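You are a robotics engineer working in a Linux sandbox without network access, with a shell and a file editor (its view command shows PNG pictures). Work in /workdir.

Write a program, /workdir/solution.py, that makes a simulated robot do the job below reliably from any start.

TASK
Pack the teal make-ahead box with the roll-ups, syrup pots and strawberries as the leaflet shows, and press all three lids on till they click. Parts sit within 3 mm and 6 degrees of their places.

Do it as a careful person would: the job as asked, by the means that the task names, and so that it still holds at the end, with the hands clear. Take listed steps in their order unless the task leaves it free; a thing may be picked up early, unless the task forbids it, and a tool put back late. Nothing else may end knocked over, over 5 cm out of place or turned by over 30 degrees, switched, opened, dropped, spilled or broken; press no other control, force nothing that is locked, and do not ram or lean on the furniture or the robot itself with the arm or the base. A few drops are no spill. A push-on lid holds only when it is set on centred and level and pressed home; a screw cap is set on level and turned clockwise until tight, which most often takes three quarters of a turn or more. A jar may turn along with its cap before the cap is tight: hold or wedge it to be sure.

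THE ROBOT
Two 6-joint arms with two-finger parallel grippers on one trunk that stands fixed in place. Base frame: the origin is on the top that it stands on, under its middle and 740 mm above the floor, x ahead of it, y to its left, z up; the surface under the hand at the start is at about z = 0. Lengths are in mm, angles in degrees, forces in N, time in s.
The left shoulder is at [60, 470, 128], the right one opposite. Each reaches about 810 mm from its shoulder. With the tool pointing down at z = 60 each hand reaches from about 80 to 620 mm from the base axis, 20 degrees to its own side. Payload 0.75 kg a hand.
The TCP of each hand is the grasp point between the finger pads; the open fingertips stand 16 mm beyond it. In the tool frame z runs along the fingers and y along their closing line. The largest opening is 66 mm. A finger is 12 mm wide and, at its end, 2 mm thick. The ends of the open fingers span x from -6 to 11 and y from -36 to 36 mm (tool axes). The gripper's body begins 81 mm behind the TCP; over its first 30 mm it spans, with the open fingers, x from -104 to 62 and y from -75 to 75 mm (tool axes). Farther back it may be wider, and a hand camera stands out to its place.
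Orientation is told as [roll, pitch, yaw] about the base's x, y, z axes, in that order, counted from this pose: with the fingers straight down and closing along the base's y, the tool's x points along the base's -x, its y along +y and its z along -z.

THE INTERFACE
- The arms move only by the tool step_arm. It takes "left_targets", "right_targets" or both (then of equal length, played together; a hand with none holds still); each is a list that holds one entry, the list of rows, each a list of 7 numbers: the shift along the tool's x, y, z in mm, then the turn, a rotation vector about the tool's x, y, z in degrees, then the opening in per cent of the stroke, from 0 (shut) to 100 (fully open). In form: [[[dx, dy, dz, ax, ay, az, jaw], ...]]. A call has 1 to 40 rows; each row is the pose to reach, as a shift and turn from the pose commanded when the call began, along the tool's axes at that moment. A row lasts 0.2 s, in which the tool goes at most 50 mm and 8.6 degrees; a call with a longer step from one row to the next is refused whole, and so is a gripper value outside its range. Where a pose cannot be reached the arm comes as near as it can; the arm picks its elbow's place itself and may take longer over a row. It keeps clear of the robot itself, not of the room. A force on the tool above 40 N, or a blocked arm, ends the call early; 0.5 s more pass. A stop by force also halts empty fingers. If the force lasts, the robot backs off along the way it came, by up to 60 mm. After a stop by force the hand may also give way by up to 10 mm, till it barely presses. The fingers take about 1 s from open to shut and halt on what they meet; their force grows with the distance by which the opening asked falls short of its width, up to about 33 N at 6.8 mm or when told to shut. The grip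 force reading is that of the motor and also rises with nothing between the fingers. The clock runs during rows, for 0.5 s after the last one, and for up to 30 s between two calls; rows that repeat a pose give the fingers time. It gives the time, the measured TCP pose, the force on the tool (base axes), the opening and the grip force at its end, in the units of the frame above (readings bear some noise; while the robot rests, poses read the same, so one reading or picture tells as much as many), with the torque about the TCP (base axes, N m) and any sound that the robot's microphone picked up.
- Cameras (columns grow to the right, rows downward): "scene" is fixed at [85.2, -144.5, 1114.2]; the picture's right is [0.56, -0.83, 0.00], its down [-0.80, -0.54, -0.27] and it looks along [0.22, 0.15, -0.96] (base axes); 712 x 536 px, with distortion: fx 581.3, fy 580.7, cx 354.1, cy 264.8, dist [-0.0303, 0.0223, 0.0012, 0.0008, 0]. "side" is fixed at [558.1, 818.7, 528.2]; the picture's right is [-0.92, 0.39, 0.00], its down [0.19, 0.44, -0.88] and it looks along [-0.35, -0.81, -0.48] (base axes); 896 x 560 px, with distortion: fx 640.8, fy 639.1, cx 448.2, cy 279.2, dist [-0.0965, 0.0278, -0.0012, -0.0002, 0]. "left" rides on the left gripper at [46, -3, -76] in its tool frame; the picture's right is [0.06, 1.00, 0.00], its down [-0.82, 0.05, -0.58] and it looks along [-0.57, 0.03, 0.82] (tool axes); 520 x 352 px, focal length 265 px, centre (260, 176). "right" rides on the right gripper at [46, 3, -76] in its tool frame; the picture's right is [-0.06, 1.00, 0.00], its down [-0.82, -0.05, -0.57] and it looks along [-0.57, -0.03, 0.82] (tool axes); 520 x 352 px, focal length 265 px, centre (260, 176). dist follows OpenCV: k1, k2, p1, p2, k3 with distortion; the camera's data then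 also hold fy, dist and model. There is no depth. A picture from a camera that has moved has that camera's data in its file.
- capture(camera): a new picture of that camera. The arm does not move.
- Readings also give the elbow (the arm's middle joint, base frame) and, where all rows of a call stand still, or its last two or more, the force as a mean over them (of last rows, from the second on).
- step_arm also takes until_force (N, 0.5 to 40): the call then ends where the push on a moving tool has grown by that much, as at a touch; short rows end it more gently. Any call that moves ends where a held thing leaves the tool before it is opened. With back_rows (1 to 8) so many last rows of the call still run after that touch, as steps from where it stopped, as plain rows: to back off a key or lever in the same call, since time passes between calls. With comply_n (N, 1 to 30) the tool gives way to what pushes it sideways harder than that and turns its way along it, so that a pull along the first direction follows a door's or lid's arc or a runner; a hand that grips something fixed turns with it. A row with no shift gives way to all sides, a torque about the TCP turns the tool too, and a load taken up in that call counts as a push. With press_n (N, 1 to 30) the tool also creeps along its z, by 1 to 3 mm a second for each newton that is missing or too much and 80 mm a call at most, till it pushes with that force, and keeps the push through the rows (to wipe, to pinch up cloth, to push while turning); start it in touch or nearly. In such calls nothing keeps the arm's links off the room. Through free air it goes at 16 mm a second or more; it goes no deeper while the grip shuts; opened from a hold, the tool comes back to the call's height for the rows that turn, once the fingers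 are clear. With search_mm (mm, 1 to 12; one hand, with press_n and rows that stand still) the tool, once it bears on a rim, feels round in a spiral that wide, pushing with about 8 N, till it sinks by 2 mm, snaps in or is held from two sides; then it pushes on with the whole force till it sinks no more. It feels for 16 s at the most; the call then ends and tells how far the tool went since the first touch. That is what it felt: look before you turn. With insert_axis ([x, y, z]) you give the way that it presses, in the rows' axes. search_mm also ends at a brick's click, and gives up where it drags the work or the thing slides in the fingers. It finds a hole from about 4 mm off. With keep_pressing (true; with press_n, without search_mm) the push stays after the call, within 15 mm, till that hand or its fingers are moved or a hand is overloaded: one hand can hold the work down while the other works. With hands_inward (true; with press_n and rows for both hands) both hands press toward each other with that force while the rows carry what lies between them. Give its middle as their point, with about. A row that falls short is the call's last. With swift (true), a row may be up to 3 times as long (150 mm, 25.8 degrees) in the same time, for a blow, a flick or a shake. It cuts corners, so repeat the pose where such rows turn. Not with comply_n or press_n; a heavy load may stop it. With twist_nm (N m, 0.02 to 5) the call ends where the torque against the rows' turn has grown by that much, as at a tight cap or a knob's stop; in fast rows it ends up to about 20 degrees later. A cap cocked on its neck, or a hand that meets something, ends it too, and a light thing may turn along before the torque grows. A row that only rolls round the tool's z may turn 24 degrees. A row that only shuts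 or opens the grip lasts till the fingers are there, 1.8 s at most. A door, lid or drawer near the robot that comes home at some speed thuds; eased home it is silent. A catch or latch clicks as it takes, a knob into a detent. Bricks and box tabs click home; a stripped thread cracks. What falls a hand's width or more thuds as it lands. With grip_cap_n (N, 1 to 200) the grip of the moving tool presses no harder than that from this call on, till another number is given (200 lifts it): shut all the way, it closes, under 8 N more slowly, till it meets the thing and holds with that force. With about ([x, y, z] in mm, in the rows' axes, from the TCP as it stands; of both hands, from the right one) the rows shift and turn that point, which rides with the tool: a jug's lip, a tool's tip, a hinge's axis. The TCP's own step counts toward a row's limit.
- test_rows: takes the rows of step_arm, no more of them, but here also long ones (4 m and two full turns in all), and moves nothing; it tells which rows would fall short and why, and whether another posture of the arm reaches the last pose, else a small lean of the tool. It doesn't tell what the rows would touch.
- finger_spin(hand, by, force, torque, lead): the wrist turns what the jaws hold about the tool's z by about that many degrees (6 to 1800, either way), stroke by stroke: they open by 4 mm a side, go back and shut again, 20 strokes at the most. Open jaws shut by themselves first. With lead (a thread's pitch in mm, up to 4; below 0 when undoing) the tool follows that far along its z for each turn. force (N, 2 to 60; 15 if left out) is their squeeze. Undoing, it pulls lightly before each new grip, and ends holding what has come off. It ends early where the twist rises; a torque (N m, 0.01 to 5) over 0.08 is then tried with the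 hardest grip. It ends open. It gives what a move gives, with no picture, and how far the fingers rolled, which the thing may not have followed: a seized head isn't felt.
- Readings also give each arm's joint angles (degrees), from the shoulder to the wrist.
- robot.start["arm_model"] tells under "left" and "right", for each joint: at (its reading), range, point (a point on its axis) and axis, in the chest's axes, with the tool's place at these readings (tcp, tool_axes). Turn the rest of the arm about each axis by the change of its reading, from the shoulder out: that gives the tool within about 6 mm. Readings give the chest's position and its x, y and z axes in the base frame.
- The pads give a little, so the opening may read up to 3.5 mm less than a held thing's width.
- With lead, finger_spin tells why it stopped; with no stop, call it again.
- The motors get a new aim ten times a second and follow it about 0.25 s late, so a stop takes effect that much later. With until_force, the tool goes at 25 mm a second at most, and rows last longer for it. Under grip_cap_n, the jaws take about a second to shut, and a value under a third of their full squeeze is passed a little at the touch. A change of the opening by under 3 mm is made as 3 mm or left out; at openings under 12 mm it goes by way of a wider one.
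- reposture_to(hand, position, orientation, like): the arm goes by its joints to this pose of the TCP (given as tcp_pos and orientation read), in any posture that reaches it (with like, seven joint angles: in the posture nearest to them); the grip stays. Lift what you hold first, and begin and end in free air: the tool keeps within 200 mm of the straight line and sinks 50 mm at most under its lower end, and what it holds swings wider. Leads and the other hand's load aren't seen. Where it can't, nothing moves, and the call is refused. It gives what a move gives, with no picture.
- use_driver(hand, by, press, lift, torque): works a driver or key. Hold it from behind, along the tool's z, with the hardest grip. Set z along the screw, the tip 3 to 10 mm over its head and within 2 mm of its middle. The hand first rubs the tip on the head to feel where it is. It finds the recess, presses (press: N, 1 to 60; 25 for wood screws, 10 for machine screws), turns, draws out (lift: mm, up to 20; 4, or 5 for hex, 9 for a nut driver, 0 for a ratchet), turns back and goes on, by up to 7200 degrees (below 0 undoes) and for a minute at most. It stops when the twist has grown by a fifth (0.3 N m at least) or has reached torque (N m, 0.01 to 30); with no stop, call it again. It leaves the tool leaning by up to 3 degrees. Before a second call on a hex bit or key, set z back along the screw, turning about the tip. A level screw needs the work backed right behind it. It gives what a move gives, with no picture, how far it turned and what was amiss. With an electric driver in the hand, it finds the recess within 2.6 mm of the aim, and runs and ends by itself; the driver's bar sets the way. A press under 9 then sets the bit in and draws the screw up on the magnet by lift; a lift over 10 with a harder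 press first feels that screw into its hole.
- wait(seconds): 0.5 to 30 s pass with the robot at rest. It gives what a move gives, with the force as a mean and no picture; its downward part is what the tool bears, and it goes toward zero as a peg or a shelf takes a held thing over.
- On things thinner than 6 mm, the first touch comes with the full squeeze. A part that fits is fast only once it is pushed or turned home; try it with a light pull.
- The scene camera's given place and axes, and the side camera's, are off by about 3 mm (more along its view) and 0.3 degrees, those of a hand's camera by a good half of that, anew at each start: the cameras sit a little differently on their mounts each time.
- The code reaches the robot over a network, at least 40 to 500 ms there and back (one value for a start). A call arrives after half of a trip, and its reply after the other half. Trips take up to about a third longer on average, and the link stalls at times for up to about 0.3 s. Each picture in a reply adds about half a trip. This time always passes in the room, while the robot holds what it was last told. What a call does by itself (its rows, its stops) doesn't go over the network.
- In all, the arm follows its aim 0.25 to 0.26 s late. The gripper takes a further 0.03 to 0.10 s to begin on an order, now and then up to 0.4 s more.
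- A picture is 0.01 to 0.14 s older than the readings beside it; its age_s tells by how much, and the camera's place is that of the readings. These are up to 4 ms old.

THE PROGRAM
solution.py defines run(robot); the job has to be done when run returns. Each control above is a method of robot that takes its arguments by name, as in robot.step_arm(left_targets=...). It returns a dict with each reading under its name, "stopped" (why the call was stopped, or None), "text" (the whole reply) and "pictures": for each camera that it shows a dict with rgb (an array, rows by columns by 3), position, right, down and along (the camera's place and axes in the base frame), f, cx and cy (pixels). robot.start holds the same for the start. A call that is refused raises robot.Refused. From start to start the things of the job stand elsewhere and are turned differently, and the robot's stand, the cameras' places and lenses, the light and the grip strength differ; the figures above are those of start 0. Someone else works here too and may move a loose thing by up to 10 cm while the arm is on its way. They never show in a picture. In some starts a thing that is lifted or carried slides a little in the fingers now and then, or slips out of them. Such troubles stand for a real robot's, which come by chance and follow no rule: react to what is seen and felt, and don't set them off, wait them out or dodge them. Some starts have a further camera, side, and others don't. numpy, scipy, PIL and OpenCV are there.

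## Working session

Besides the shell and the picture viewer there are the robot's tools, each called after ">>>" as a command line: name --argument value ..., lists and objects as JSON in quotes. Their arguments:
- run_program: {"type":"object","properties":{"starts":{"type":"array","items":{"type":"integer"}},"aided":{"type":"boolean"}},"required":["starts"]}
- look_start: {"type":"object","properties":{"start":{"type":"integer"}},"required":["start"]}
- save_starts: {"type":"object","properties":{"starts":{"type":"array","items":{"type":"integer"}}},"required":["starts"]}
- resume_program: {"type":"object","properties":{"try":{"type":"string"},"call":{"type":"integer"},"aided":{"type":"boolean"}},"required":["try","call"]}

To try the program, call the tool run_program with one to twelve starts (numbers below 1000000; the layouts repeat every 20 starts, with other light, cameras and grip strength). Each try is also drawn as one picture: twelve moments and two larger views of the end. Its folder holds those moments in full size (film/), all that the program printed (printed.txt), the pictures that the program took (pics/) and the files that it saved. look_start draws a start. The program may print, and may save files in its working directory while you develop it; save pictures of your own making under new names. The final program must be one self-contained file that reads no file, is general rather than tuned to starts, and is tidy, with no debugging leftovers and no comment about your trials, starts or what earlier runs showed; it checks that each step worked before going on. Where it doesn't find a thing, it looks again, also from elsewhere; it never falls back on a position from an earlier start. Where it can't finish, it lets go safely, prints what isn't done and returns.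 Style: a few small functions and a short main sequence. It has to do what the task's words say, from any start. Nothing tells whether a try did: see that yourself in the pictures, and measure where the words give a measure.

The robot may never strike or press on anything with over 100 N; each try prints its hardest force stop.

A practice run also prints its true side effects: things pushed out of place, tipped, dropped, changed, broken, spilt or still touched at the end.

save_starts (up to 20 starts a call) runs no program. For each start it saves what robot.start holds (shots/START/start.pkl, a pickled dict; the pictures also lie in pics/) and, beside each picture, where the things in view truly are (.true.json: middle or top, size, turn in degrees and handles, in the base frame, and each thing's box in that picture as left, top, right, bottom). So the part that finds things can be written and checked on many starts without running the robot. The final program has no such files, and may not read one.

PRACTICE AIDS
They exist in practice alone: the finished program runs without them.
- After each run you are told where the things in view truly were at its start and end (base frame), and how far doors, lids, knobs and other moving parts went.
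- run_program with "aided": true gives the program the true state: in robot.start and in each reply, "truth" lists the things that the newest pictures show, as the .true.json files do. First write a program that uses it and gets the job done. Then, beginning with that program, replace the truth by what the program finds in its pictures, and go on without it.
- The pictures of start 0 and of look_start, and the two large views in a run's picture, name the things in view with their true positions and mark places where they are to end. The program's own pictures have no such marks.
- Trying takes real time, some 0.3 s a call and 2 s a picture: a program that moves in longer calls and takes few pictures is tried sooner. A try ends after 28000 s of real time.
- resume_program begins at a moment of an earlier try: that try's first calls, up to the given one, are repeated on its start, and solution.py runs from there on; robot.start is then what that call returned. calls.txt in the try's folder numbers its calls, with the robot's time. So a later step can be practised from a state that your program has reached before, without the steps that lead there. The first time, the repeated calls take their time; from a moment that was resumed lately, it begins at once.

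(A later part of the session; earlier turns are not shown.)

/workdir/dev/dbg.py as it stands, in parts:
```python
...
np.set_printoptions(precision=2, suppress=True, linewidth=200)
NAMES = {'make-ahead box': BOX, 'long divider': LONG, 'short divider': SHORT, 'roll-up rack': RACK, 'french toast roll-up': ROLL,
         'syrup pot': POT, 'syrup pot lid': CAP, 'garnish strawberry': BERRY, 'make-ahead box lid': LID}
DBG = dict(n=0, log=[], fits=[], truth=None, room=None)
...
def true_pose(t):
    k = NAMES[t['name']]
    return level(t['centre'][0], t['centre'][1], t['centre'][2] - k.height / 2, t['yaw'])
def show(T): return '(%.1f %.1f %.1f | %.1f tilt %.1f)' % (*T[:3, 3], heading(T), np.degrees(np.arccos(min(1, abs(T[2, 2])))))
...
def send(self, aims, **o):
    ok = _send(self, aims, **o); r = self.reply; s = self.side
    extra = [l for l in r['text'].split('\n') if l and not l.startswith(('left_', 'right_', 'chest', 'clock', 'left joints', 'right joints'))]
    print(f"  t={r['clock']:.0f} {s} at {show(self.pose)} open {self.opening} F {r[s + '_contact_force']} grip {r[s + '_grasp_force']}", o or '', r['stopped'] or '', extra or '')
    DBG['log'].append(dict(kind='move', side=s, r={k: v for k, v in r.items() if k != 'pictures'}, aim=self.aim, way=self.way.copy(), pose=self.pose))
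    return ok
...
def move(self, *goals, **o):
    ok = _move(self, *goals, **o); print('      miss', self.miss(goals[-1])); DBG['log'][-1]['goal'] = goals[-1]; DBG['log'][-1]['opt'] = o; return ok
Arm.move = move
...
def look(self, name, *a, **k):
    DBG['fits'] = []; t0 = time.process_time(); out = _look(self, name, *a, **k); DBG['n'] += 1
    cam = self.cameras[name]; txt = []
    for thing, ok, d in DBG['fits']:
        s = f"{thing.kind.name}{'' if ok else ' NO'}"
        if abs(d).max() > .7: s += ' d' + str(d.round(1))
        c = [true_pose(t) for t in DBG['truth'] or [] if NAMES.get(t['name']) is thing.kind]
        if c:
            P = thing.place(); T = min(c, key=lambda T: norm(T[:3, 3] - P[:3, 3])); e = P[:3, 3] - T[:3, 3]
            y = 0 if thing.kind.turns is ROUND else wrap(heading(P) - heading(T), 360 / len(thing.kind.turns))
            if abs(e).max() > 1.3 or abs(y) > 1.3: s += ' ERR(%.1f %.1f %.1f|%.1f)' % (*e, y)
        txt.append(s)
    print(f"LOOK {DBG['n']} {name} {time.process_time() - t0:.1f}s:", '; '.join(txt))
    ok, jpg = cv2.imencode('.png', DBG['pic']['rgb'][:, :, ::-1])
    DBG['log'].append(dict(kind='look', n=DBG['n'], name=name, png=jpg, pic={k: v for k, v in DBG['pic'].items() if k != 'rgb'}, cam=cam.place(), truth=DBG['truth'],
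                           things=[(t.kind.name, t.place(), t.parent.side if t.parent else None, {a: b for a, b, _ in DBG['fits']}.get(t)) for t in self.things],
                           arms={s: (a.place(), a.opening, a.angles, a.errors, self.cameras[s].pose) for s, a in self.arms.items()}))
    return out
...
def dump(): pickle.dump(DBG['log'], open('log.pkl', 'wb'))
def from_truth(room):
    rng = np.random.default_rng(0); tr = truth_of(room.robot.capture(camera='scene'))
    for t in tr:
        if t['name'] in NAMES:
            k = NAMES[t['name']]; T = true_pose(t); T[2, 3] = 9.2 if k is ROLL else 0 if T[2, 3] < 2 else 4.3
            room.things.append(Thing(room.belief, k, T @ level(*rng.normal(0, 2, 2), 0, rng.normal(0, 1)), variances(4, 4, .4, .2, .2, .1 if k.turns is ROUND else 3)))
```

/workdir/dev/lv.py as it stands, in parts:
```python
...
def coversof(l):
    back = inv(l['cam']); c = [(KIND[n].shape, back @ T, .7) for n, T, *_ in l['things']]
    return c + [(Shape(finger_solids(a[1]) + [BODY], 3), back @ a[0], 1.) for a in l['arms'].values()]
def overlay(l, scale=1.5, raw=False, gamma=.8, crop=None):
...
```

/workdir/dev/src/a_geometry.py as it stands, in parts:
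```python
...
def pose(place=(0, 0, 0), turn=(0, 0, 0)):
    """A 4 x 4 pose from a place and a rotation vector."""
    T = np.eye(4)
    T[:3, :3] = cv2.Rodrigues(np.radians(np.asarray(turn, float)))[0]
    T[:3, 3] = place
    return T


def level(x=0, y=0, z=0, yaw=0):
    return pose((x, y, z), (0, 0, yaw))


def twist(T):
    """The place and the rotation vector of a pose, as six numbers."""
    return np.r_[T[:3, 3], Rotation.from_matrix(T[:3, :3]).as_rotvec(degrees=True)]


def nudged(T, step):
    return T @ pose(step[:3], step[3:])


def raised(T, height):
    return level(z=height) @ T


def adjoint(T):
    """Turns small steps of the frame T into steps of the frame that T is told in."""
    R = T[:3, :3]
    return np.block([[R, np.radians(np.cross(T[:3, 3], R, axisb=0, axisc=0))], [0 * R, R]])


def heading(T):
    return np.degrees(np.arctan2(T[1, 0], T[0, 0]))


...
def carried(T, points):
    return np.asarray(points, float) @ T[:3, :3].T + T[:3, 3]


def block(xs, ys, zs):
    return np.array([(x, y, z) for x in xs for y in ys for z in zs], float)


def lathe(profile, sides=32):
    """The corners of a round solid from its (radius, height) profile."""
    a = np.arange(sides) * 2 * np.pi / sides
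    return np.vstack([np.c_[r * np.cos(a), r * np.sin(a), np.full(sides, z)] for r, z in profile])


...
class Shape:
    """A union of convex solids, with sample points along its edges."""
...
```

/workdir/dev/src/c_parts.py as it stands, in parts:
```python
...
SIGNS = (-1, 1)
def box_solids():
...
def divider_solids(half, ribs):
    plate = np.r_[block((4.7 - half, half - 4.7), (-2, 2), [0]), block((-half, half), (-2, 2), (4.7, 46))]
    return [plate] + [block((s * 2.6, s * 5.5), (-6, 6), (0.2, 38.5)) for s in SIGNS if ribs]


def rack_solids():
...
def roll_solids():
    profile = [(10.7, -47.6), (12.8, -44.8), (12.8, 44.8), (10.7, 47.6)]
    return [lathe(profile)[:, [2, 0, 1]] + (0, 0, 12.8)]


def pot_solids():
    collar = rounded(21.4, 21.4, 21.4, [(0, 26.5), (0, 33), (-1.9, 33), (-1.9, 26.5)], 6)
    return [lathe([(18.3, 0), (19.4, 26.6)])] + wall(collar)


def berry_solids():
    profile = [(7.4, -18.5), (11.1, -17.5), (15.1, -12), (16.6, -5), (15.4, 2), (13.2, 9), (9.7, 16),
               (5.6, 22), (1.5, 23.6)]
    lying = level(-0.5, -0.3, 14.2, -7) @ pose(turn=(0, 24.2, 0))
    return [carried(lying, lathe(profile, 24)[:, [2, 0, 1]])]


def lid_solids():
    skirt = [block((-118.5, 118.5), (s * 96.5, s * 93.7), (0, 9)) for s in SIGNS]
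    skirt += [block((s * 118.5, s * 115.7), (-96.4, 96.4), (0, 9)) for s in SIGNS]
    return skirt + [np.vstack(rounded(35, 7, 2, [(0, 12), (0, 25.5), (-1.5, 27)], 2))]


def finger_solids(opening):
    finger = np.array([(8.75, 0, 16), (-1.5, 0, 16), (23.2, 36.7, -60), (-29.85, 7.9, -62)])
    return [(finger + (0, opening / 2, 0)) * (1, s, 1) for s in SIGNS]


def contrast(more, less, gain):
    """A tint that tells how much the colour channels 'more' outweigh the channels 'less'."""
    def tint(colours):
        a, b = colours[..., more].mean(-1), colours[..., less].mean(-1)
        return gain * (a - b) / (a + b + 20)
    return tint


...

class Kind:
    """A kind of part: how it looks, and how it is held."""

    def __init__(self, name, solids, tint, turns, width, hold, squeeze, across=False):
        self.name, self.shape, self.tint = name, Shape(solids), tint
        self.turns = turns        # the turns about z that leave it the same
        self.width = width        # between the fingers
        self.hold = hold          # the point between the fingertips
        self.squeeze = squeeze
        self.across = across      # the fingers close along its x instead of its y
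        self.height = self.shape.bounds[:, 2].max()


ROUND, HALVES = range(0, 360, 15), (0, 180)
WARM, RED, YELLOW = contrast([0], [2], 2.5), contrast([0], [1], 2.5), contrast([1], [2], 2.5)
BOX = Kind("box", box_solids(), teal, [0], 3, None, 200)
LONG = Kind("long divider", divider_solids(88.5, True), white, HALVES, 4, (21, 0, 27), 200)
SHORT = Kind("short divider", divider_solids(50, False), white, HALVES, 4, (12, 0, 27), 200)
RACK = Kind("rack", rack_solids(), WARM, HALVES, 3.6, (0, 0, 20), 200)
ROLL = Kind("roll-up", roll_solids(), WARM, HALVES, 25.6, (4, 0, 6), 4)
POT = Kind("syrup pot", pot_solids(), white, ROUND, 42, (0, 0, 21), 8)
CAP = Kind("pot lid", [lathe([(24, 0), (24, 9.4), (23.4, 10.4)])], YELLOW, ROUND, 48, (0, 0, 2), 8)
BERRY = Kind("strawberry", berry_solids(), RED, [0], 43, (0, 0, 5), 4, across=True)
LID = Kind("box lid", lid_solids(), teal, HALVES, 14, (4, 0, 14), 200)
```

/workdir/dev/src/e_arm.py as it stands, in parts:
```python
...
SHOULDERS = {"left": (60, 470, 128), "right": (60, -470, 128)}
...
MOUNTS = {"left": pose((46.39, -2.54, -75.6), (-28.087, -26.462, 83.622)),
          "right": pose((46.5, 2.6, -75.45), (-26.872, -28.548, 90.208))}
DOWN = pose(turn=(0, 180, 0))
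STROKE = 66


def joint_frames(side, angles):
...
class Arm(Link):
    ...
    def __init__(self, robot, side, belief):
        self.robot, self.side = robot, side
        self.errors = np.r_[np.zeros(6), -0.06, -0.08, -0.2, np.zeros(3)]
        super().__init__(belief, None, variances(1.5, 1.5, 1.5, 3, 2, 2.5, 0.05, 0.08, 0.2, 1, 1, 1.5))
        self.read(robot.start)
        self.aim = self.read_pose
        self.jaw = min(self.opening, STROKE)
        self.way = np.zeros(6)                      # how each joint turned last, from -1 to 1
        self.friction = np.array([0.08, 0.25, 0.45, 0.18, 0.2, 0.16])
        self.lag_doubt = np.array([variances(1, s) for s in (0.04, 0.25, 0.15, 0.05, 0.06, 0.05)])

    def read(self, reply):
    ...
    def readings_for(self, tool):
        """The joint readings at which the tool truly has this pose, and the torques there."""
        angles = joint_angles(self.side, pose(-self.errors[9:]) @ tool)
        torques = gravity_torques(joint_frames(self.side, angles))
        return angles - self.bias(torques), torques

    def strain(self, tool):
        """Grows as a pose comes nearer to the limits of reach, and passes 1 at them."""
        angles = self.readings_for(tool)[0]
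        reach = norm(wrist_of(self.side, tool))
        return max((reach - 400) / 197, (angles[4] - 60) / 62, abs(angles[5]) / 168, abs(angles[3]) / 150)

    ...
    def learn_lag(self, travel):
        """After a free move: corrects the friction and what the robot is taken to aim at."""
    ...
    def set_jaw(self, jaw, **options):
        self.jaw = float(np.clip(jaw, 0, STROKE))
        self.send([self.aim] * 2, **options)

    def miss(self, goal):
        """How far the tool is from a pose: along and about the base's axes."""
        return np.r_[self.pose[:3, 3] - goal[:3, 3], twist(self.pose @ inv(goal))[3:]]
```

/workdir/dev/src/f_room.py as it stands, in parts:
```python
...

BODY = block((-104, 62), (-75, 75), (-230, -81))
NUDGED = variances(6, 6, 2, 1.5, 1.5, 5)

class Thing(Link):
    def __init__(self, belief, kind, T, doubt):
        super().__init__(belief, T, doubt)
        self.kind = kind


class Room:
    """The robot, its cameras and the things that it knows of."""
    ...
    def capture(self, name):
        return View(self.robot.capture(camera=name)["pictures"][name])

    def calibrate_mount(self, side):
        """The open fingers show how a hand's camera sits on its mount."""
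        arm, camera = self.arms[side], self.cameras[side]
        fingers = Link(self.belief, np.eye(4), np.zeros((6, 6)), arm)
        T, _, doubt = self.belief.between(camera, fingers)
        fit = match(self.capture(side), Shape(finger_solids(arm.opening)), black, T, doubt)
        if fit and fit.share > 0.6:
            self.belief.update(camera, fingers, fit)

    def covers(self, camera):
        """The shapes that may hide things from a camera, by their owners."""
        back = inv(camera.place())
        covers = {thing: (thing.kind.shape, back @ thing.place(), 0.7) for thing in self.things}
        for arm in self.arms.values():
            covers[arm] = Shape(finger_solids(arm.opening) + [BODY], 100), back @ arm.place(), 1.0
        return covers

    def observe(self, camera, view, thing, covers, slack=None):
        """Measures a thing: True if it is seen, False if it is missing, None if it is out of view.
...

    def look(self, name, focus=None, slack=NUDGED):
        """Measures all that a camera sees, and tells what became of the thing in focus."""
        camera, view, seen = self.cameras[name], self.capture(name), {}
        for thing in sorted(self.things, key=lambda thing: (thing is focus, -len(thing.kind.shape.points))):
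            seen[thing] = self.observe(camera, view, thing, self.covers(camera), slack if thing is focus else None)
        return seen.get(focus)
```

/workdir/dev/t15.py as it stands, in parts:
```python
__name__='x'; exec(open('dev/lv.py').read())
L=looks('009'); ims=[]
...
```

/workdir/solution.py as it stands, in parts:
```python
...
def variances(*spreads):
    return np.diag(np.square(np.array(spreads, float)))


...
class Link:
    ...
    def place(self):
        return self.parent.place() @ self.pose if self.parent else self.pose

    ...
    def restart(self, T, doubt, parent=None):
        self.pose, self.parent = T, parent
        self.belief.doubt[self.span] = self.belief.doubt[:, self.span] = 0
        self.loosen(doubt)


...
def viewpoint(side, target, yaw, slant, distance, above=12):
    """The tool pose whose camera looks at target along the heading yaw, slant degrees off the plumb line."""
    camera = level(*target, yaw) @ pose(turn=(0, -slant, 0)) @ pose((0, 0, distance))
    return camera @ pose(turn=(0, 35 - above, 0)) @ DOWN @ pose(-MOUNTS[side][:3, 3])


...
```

View /workdir/w/s.png

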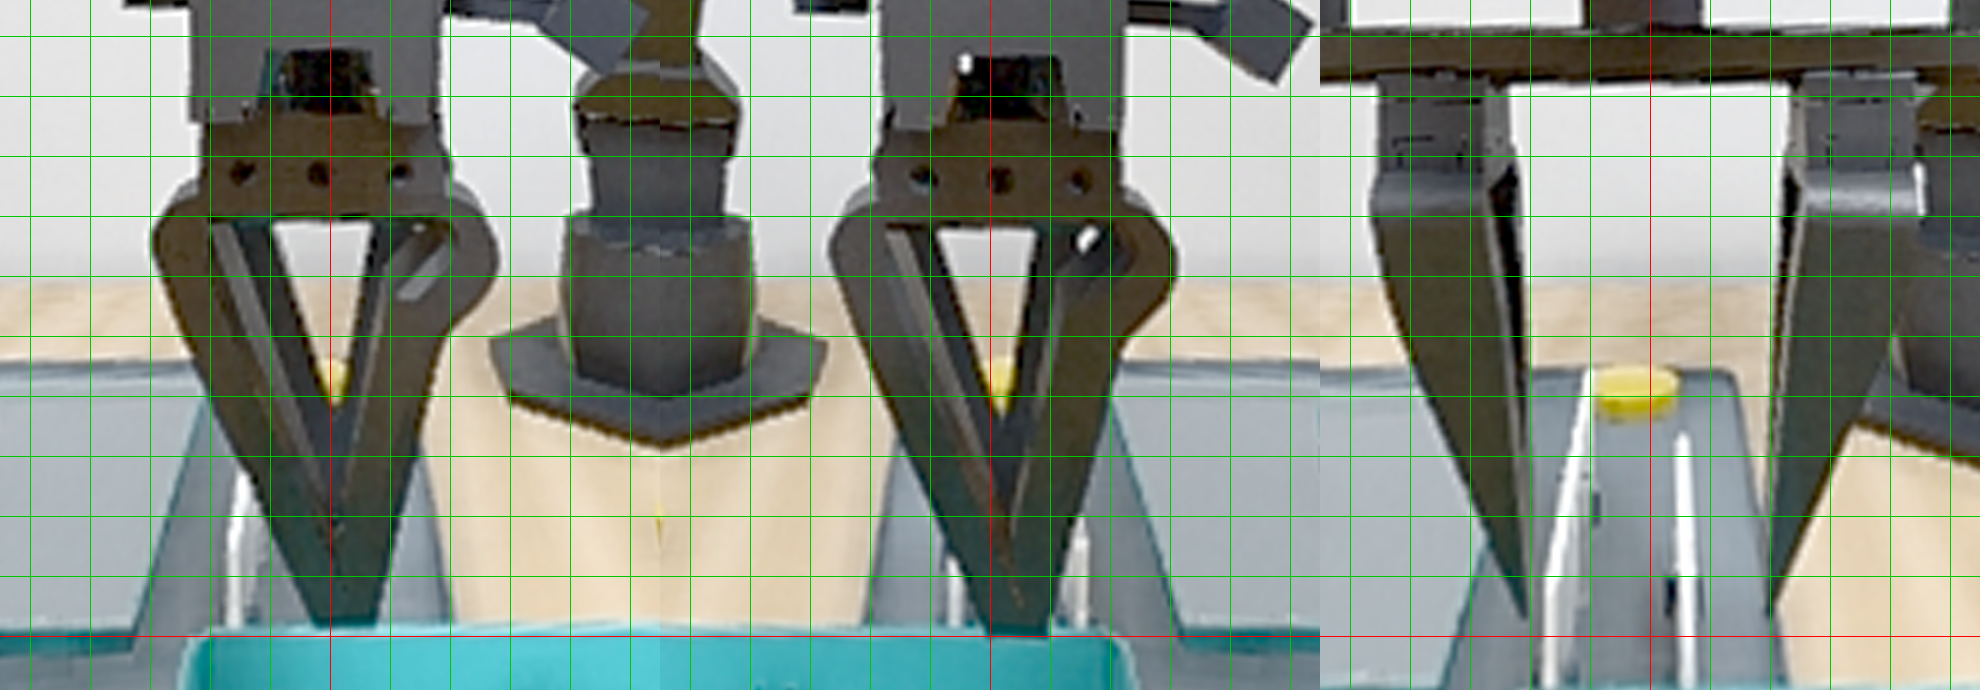

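```bash
cd /workdir; python - <<'E'
p='dev/src/c_parts.py'; s=open(p).read()
a=s.index('def finger_solids'); b=s.index('def contrast')
s=s[:a]+'''def both_fingers(finger, opening):
    return [(np.array(finger) + (0, opening / 2, 0)) * (1, s, 1) for s in SIGNS]


FINGER_OUTLINE = [(8.75, 0, 16), (-1.5, 0, 16), (23.2, 36.7, -60), (-29.85, 7.9, -62)]
FINGER = np.r_[block((-1.5, 8.75), (0, 1.5), [16]), block((-18, 18), (1, 18.5), [-24]),
               block((-28, 29), (2.5, 26), [-48]), block((-22, 22), (3, 26), [-78])]
HAND = [block((-22, 22), (-75, 75), (-105, -78.5)), block((-35, 25), (-30, 30), (-240, -100)),
        block((-104, -30), (-32, 32), (-150, -101))]


'''+s[b:]
a=s.index('class Kind'); 
s=s[:a]+'''class Kind:
    """A kind of part: how it looks, and how it is held."""

    def __init__(self, name, solids, tint, turns, width, hold, past=0, squeeze=200, across=False):
        self.name, self.shape, self.tint = name, Shape(solids), tint
        self.height = self.shape.bounds[:, 2].max()
        self.turns = turns        # the turns about z that leave it the same
        self.width = width        # between the fingers
        self.hold = hold          # the point that the fingers close on
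        self.past = past          # how far the fingertips go past that point
        self.squeeze = squeeze
        self.across = across      # the fingers close along its x instead of its y

    def grip(self, flip, lean=0):
        """The pose of the tool that holds the part, leaning about the part's x."""
        leaned = pose(carried(level(yaw=flip), self.hold), (lean, 0, 0)) @ level(yaw=flip + 90 * self.across)
        return leaned @ DOWN @ pose((-3, 0, self.past - 16))


ROUND, HALVES = range(0, 360, 15), (0, 180)
WARM, RED, YELLOW = contrast([0], [2], 2.5), contrast([0], [1], 2.5), contrast([1], [2], 2.5)
BOX = Kind("box", box_solids(), teal, [0], 3, (-14, 91.5, 42), 12)
LONG = Kind("long divider", divider_solids(88.5, True), white, HALVES, 4, (21, 0, 37), 10)
SHORT = Kind("short divider", divider_solids(50, False), white, HALVES, 4, (0, 0, 37), 10)
RACK = Kind("rack", rack_solids(), WARM, HALVES, 3.6, (0, 0, 30), 10)
ROLL = Kind("roll-up", roll_solids(), WARM, HALVES, 25.6, (0, 0, 12.8), 6, squeeze=4)
POT = Kind("syrup pot", pot_solids(), white, ROUND, 42, (0, 0, 29.5), 7, squeeze=8)
CAP = Kind("pot lid", [lathe([(24, 0), (24, 9.4), (23.4, 10.4)])], YELLOW, ROUND, 48, (0, 0, 6), 4, squeeze=8)
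BERRY = Kind("strawberry", berry_solids(), RED, [0], 43, (0, 0, 11), 4, squeeze=4, across=True)
LID = Kind("box lid", lid_solids(), teal, HALVES, 14, (0, 0, 21), 7)
'''
open(p,'w').write(s)
p='dev/src/a_geometry.py'; s=open(p).read()
s=s.replace('''def raised(T''','''DOWN = pose(turn=(0, 180, 0))


def raised(T''')
open(p,'w').write(s)
p='dev/src/e_arm.py'; s=open(p).read()
s=s.replace("DOWN = pose(turn=(0, 180, 0))\n","").replace("0.05, 0.08, 0.2, 1, 1, 1.5","0.05, 0.08, 0.2, 0.7, 0.7, 1.8")
open(p,'w').write(s)
p='dev/src/f_room.py'; s=open(p).read()
s=s.replace("BODY = block((-104, 62), (-75, 75), (-230, -81))\n","").replace("Shape(finger_solids(arm.opening)), black","Shape(both_fingers(FINGER_OUTLINE, arm.opening)), black").replace("Shape(finger_solids(arm.opening) + [BODY], 100)","Shape(both_fingers(FINGER, arm.opening) + HAND, 100)")
s=s.replace('''    def look(self, name, focus=None, slack=NUDGED):
        """Measures all that a camera sees, and tells what became of the thing in focus."""
        camera, view, seen = self.cameras[name], self.capture(name), {}
        for thing in sorted(self.things, key=lambda thing: (thing is focus, -len(thing.kind.shape.points))):
            seen[thing] = self.observe(camera, view, thing, self.covers(camera), slack if thing is focus else None)
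        return seen.get(focus)''','''    def look(self, name, *focus):
        """Measures all that a camera sees, and tells what became of the first thing in focus."""
        camera, view, seen = self.cameras[name], self.capture(name), {}
        hands = self.hand_shapes()
        for thing in sorted(self.things, key=lambda thing: (thing in focus, -len(thing.kind.shape.points))):
            slack = thing.slack if thing in focus else None
            seen[thing] = self.observe(camera, view, thing, self.covers(camera, hands), slack)
        return seen[focus[0]] if focus else None''')
s=s.replace('''    def covers(self, camera):''','''    def hand_shapes(self):
        return {arm: Shape(both_fingers(FINGER, arm.opening) + HAND, 100) for arm in self.arms.values()}

    def covers(self, camera, hands):''').replace('''        for arm in self.arms.values():
            covers[arm] = Shape(both_fingers(FINGER, arm.opening) + HAND, 100), back @ arm.place(), 1.0
        return covers''','''        return {**covers, **{arm: (shape, back @ arm.place(), 1.0) for arm, shape in hands.items()}}''')
s=s.replace('''        self.kind = kind
''','''        self.kind = kind
        self.slack = NUDGED       # the covariance of what may befall it unseen
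''')
open(p,'w').write(s)
p='dev/lv.py'; s=open(p).read()
s=s.replace("finger_solids(a[1]) + [BODY]","both_fingers(FINGER, a[1]) + HAND"); open(p,'w').write(s)
E
cat > dev/x2.py <<'E'


def hand(x, y, z, yaw=0, pitch=0):
    return level(x, y, z, yaw) @ pose(turn=(0, pitch, 0)) @ DOWN


def viewpoint(side, target, yaw, slant, distance, above=12):
    """The tool pose whose camera looks at target along the heading yaw, slant degrees off the plumb line."""
    camera = level(*target, yaw) @ pose(turn=(0, -slant, 0)) @ pose((0, 0, distance))
    return camera @ pose(turn=(0, 35 - above, 0)) @ DOWN @ pose(-MOUNTS[side][:3, 3])


def travel(arm, goal, height=100, **options):
    z = max(height, min(arm.pose[2, 3], goal[2, 3]))
    goals = [raised(T, z - T[2, 3]) for T in (arm.pose, goal) if T[2, 3] < z - 3]
    return arm.move(*goals, goal, **options)


def truth_line(kind, box=None):
    out = []
    B = [true_pose(t) for t in DBG['truth'] if t['name'] == 'make-ahead box']
    for t in DBG['truth']:
        if NAMES.get(t['name']) is kind:
            out.append(show(inv(B[0]) @ true_pose(t) if B else true_pose(t)) + ' t%s' % t['tilt'])
    print('   TRUE in box', kind.name, *out)


class Job:
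    def __init__(self, robot):
        self.room = room = Room(robot); self.robot = robot
        self.L, self.R = L, R = room.arms['left'], room.arms['right']
        L.move(hand(250, 330, 220, -30), jaw=66); R.move(hand(250, -300, 220, 30), jaw=66)
        for side in room.arms: room.calibrate_mount(side)
        from_truth(room); room.look('scene')
        self.box = [t for t in room.things if t.kind is BOX][0]
        self.done = []

    def other(self, arm): return self.L if arm is self.R else self.R

    def calibrate(self):
        room, box = self.room, self.box
        for arm, s in ((self.L, -1), (self.R, 1)):
            c = box.place()[:3, 3] + (0, 0, 30); base = np.degrees(np.arctan2(c[1] - SHOULDERS[arm.side][1], c[0] - 60))
            for dy, slant, dist in ((0, 35, 320), (-40, 42, 290), (40, 42, 290)):
                T = viewpoint(arm.side, c, base + dy, slant, dist)
                if arm.strain(T) < 1: arm.move(T); room.look(arm.side)
            arm.move(hand(280, c[1] - 320 * s, 200, 0)); room.look(arm.side)

    def watch(self, arm):
        c = self.box.place()[:3, 3] + (0, 0, 55)
        travel(arm, viewpoint(arm.side, c, -110 if arm is self.L else 110, 58, 350), jaw=66)

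    def take(self, arm, thing, G, margin=16):
        room, kind = self.room, thing.kind
        travel(arm, raised(thing.place() @ G, 95) @ pose((35, 0, 0)), jaw=66); room.look(arm.side, thing)
        top = kind.height - (G @ pose((0, 0, 16)))[2, 3]
        arm.move(raised(thing.place() @ G, max(top + 22, 45))); room.look(arm.side, thing)
        arm.move(raised(thing.place() @ G, top + 5), jaw=kind.width + margin, pace=8)
        arm.move(thing.place() @ G, pace=6)
        arm.set_jaw(0, grip_cap_n=kind.squeeze)
        off = twist(inv(arm.place()) @ thing.place() @ G) * (1, 0, 1, 0, 1, 0)
        A = adjoint(G @ pose((3, 0, 16 - kind.past)))
        thing.restart(nudged(np.eye(4), off) @ inv(G), A @ variances(.7, .15, .7, .4, 1, .3) @ A.T, arm)
        thing.slack = A @ variances(4, .3, 4, 1, 6, 1) @ A.T
        print('TOOK', kind.name, 'opening', arm.opening, 'off', off)

    def release(self, arm, thing, margin, rise=60):
        arm.set_jaw(thing.kind.width + margin)
        thing.restart(thing.place(), variances(1.5, 1.5, 1.5, 1, 1, 1.5)); thing.slack = NUDGED
        arm.move(arm.pose @ pose((0, 0, -rise)), pace=8, touch=True)

    def place_box(self):
        room, box = self.room, self.box
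        shift = [t for t in room.things if t.kind is SHORT][0].place()[1, 3] + 225
        goal = level(195, 5 + .7 * shift, 0, -90)
        opts = [(max(arm.strain(raised(T @ G, 50)) for T in (box.place(), goal)), arm, G) for arm in (self.L, self.R)
                for G in [pose((0, -183 * k, 0)) @ pose(BOX.hold) @ level(yaw=f) @ pose(-np.array(BOX.hold)) @ BOX.grip(0) for k in (0, 1) for f in (0, 180)]]
        st, arm, G = min(opts, key=lambda o: o[0]); print('strain', st, arm.side)
        self.take(arm, box, G, 20)
        arm.move(raised(arm.pose, 32), raised(goal @ G, 32), pace=8, touch=True)
        arm.move(goal @ G, pace=4, touch=True)
        self.release(arm, box, 18)
        box.restart(goal, variances(4, 4, .3, .15, .15, 2))
        for a in (arm, self.other(arm)):
            self.watch(a); room.look(a.side, box)

    def wiggle(self, arm, goal, radius, yaw):
        wrist = goal @ pose((0, 0, -199.8))
        a = np.arange(1, 13) * 2 * np.pi / 10; r = np.degrees(radius / 240) * np.r_[.5, np.ones(9), .5, 0]
        goals = [wrist @ pose(turn=(k * np.sin(t), k * np.cos(t), yaw * (k > 0) * np.sin(1.5 * t))) @ pose((0, 0, 199.8)) for t, k in zip(a, r)]
        arm.move(*goals, touch=True)

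    def put(self, arm, kind, target, lean=0, meet=8, margin=7, clear=62, drop=0):
        """meet: height over the seat where it can first touch"""
        room, box = self.room, self.box; other = self.other(arm)
        thing = min((t for t in room.things if t.kind is kind and t not in self.done), key=lambda t: norm(t.place()[:3, 3] - box.place()[:3, 3]))
        opts = []
        for f in (0, 180):
            G = kind.grip(f, lean)
            for t in kind.turns:
                P, Q = thing.place() @ level(yaw=t) @ G, box.place() @ target @ G
                pts = carried(P, np.vstack([np.linspace(a[:4], a[4:8], 6).reshape(-1, 3) for a in both_fingers(FINGER, min(66, kind.width + 16))]))
                gap = min(o.kind.shape.gap(carried(inv(o.place()), pts)) for o in room.things if o is not thing)
                opts.append((max(arm.strain(raised(P, 50)), arm.strain(raised(Q, 60))) + .003 * (abs(arm.readings_for(P)[0][5]) + abs(arm.readings_for(Q)[0][5])) + max(0, 8 - gap) * .2, G, t, gap))
        c, G, t, gap = min(opts, key=lambda o: o[0]); print('=====', kind.name, 'cost', round(c, 2), 'turn', t, 'gap', round(gap, 1))
        G = level(yaw=t) @ G; target = target @ level(yaw=-t)
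        self.take(arm, thing, G)
        up = clear + 8 - thing.place()[2, 3]
        arm.move(raised(arm.pose, 25), pace=6, touch=True); room.look(arm.side, thing)
        goal = lambda: box.place() @ target @ inv(thing.pose)
        arm.move(raised(arm.pose, up - 25), raised(goal(), clear + 12 - target[2, 3]), pace=20)
        room.look(other.side, thing, box); room.look(arm.side, thing, box)
        print('   in hand', twist(thing.pose @ G))
        hs = [h for h in (clear - target[2, 3], meet + 14, meet + 8, meet + 3) if h <= clear - target[2, 3]]
        for h in hs:
            arm.move(raised(goal(), h), pace=5)
        room.look(other.side, thing, box); room.look(arm.side, thing, box); truth_line(kind)
        print('   est in box', show(inv(box.place()) @ thing.place()))
        if kind in (LONG, SHORT):
            for k, r in enumerate((0, 1, 1.5, 2.2, 3, 3)):
                T = raised(goal(), meet - 10)
                if r: self.wiggle(arm, T, r, r * .5)
                else: arm.move(T, pace=3, touch=True)
                if arm.miss(T)[2] < 4.5: break
            print('   WIGGLES', k)
        arm.move(raised(goal(), drop - 2), pace=4, touch=True)
        room.look(other.side, thing, box); room.look(arm.side, thing, box); truth_line(kind)
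        self.release(arm, thing, margin)
        arm.move(raised(box.place() @ target @ G, 85) @ pose((25, 0, 0)), jaw=66); room.look(arm.side, thing, box)
        print('PLACED', kind.name, twist(inv(box.place() @ target) @ thing.place())); truth_line(kind)
        self.done.append(thing)
        return thing, G

    def press(self, arm, thing, G, force):
        top = level(*carried(thing.place(), (0, 0, thing.kind.height)), heading(thing.place() @ G) + 180) @ DOWN @ pose((-3, 0, -16))
        arm.move(raised(top, 25), jaw=10); arm.move(raised(top, 8), pace=5); arm.move(raised(top, 3), pace=5); arm.move(raised(top, -3), pace=3, touch=True)
        before = arm.read_pose
        arm.send([arm.aim] * 25, press_n=force); print(arm.reply['text'])
        self.room.look(self.other(arm).side, thing)
        arm.send([arm.aim @ pose((0, 0, -20))] * 2); arm.send([arm.aim @ pose((0, 0, -60))] * 2)
        arm.way[1:3] = -1; arm.learn_lag(300)
        arm.move(raised(top, 85) @ pose((25, 0, 0)), jaw=66); self.room.look(arm.side, thing, self.box); truth_line(thing.kind)


def job(robot):
    J = Job(robot); L, R = J.L, J.R
    J.calibrate(); J.place_box()
    J.put(R, LONG, level(9, 0, 3, 90), meet=39.5, margin=12)
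    J.put(R, SHORT, level(61.5, 0, 3), meet=39.5, margin=12)
    J.watch(R)
    J.put(L, RACK, level(-53.7, 0, 3), meet=5, margin=12)
    for y, lean in ((64.15, 14), (26.1, -9), (-64.15, -14), (-26.1, 9)):
        J.put(L, ROLL, level(-53.7, y, 6), lean, meet=10)
    for y in (47, -47): J.put(L, POT, level(83.5, y, 3), meet=8)
    J.watch(L)
    for y in (47, -47):
        t, G = J.put(R, CAP, level(83.5, y, 28), meet=8)
        J.press(R, t, G, 20)
    J.watch(R)
    for y in (47, -47): J.put(L, BERRY, level(36.8, y, 3, 90), meet=10, drop=5)
    J.watch(L)
    t, G = J.put(R, LID, level(0, 0, 47), meet=9, clear=70, margin=12)
    J.press(R, t, G, 25)
    J.watch(R)


def run(robot):
    try: job(robot)
    finally: dump()
E
python - <<'E'
p='/workdir/dev/dbg.py'; s=open(p).read()
s=s.replace("if abs(e).max() > 1.3 or abs(y) > 1.3:","if abs(e).max() > 2.5 or abs(y) > 2:").replace("if abs(d).max() > .7:","if abs(d).max() > 1.2:").replace("        txt.append(s)","        if s != thing.kind.name: txt.append(s)")
s=s.replace("""    print(f"  t={r['clock']:.0f} {s} at {show(self.pose)} open {self.opening} F {r[s + '_contact_force']} grip {r[s + '_grasp_force']}", o or '', r['stopped'] or '', extra or '')""",
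"""    print(f"\\n  t={r['clock']:.0f} {s[0]} {show(self.pose)} o{self.opening} F{r[s + '_contact_force']} g{r[s + '_grasp_force']}", o or '', r['stopped'] or '', extra or '', end='')""")
s=s.replace("print('      miss', self.miss(goals[-1]))","print(' miss', self.miss(goals[-1]).round(1), end='')").replace('print(f"LOOK','print(f"\\nLOOK')
open(p,'w').write(s)
E
cat dev/src/*.py dev/dbg.py dev/x2.py > solution.py; python -c "import solution"
```

```text
(no output)
```

>>> run_program --starts '[13]' --aided true

```text
start 13: the program ran to its end; ended at 622 s after 424 calls; force stops 1, the hardest at 51 N; side effects: bb roll3 broken; bb pot0 is still touched; picture: runs/010_start13/film.png
truly, at the start (base frame, mm): make-ahead box middle [271.0, -3.0, 28.0], turned 164.0 degrees; long divider middle [283.0, -260.0, 27.0], turned -90.0 degrees; short divider middle [243.0, -225.0, 27.0], turned -90.0 degrees; roll-up rack middle [410.0, 380.0, 24.0], turned -90.0 degrees; french toast roll-up middle [484.0, 225.0, 22.0], turned -90.0 degrees; french toast roll-up middle [428.0, 225.0, 22.0], turned -90.0 degrees; french toast roll-up middle [372.0, 225.0, 22.0], turned -90.0 degrees; french toast roll-up middle [316.0, 225.0, 22.0], turned -90.0 degrees; syrup pot middle [260.0, 410.0, 21.0], turned -90.0 degrees; garnish strawberry middle [253.0, 260.0, 21.0], turned -90.0 degrees; syrup pot middle [260.0, 335.0, 21.0], turned -90.0 degrees; garnish strawberry middle [253.0, 185.0, 21.0], turned -90.0 degrees; syrup pot lid middle [99.0, -278.0, 5.0], turned -92.0 degrees; syrup pot lid middle [267.0, -443.0, 9.0], turned -103.0 degrees; make-ahead box lid middle [415.0, -315.0, 18.0], turned -90.0 degrees; roll-up tray middle [365.0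, 295.0, 9.0], turned -90.0 degrees
truly, at the end (base frame, mm): make-ahead box middle [201.0, -14.0, 28.0], turned -88.0 degrees; long divider middle [202.0, -21.0, 27.0], turned -178.0 degrees; short divider middle [204.0, -74.0, 27.0], turned -88.0 degrees; roll-up rack middle [202.0, 39.0, 24.0], turned -88.0 degrees; french toast roll-up middle [178.0, 48.0, 26.0], turned -90.0 degrees; french toast roll-up middle [135.0, 46.0, 24.0], turned -85.0 degrees; french toast roll-up middle [229.0, 50.0, 25.0], turned -90.0 degrees; french toast roll-up middle [267.0, 50.0, 24.0], turned -91.0 degrees; syrup pot middle [227.0, -226.0, 179.0], turned -169.0 degrees; garnish strawberry middle [230.0, 189.0, 21.0], turned -61.0 degrees; syrup pot middle [252.0, -93.0, 21.0], turned -147.0 degrees; garnish strawberry middle [249.0, -47.0, 20.0], turned 3.0 degrees; syrup pot lid middle [252.0, -93.0, 35.0], turned -75.0 degrees; syrup pot lid middle [266.0, -442.0, 9.0], turned -100.0 degrees; make-ahead box lid middle [421.0, -312.0, 18.0], turned -90.0 degrees; roll-up tray middle [365.0, 295.0, 9.0], turned -90.0 degrees
r (184.6 12.9 61.9 | -88.6 tilt 2.0) o10.8 F[-3.2, -3.0, 25.5] g1.8 {'press_n': 25}  ['stops so far: 1, the hardest at 51 N']clock: 614.4
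left_tcp_pos: [274.2, 207.6, 201.7]
left_orientation: [2.2, -34.3, -113.3]
left_contact_force: [0.4, 0.3, 0.4]
left_mean force: [-0.05, 0.0, 0.06]
left_torque: [-0.01, 0.02, 0.02]
left_opening: 66.1
left_grasp_force: 0.0
left_joint angles: [31.8, -10.5, 0.0, 113.5, 35.3, 72.3, -90.4]
left_elbow: [63.1, 468.1, 434.1]
right_tcp_pos: [180.1, 15.9, 65.1]
right_orientation: [4.4, -4.6, 90.6]
right_contact_force: [-3.2, -3.0, 25.5]
right_mean force: [-2.52, 0.09, 21.4]
right_torque: [-0.3, 0.75, 0.17]
right_opening: 10.8
right_grasp_force: 1.8
right_joint angles: [73.9, 30.6, 0.0, 77.4, 5.9, 69.0, -18.9]
right_elbow: [116.0, -273.8, 355.9]
right joints allow a turn about the tool's z of: [190.0, -150.0]
chest position: [-0.1, 0.1, 128.1]
chest axes: [[1.0, 0.0, 0.0001], [0.0, 1.0, 0.0], [-0.0001, 0.0, 1.0]]
stops so far: 1, the hardest at 51 N

LOOK 158 left 0.6s: box NO ERR(-1.7 8.9 -1.9|-0.6); roll-up NO ERR(-5.9 -4.2 -3.6|-1.4); roll-up NO ERR(-7.2 -1.4 -0.6|-4.0); roll-up NO ERR(-0.5 -4.4 -3.2|0.9); roll-up NO; rack NO ERR(-2.3 -0.9 18.7|-1.5); long divider NO ERR(-3.6 9.2 -0.5|-1.3); pot lid NO ERR(-4.0 7.2 -0.4|0.0); short divider ERR(-3.1 8.7 -1.6|-1.6); box lid NO ERR(-225.7 313.3 39.5|-0.0)

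  t=616 r (184.9 9.7 62.2 | -89.8 tilt 0.8) o10.6 F[-2.1, 3.7, 3.9] g1.0   ['stops so far: 1, the hardest at 51 N']
  t=617 r (201.0 -2.2 101.9 | -91.2 tilt 2.6) o10.3 F[0.0, 1.3, -1.8] g0.1   ['stops so far: 1, the hardest at 51 N']
  t=619 r (194.8 -21.3 169.6 | -89.9 tilt 0.7) o66.1 F[0.5, 0.8, -2.0] g0.0   ['stops so far: 1, the hardest at 51 N'] miss [-0.5 -0.3 -2.3 -0.7 -0.1  0.2]
LOOK 159 right 0.7s: roll-up d[-0.8  3.   0.4 -0.3  0.2 -0.4] ERR(-2.9 4.6 -5.1|-1.8); roll-up NO ERR(-7.2 5.6 -0.6|-5.0); roll-up NO ERR(-1.5 1.6 -3.2|-0.1); roll-up NO ERR(2.2 3.3 2.3|-0.8); rack NO ERR(-3.5 6.1 18.7|-2.5); strawberry NO ERR(-96.1 12.0 2.4|-3.3); strawberry NO ERR(-6.0 13.0 -0.1|-3.2); long divider NO ERR(-4.8 15.2 -0.5|-2.3); pot lid NO ERR(-8.2 13.1 -0.4|0.0); pot lid NO ERR(-90.7 16.5 7.0|0.0); short divider NO ERR(-6.3 15.7 -1.6|-2.6); box d[17.7  1.   0.   0.7  0.2  1.7]; box lid NO ERR(-225.7 313.3 39.5|-0.0)
   TRUE in box box lid (305.5 209.5 4.5 | -2.0 tilt 0.0) t0

  t=622 r (275.6 -216.8 202.4 | -69.7 tilt 34.9) o66.1 F[2.0, 2.3, -0.1] g0.1   ['stops so far: 1, the hardest at 51 N'] miss [ 0.2  0.7 -1.  -0.3  0.4  0.6]
```

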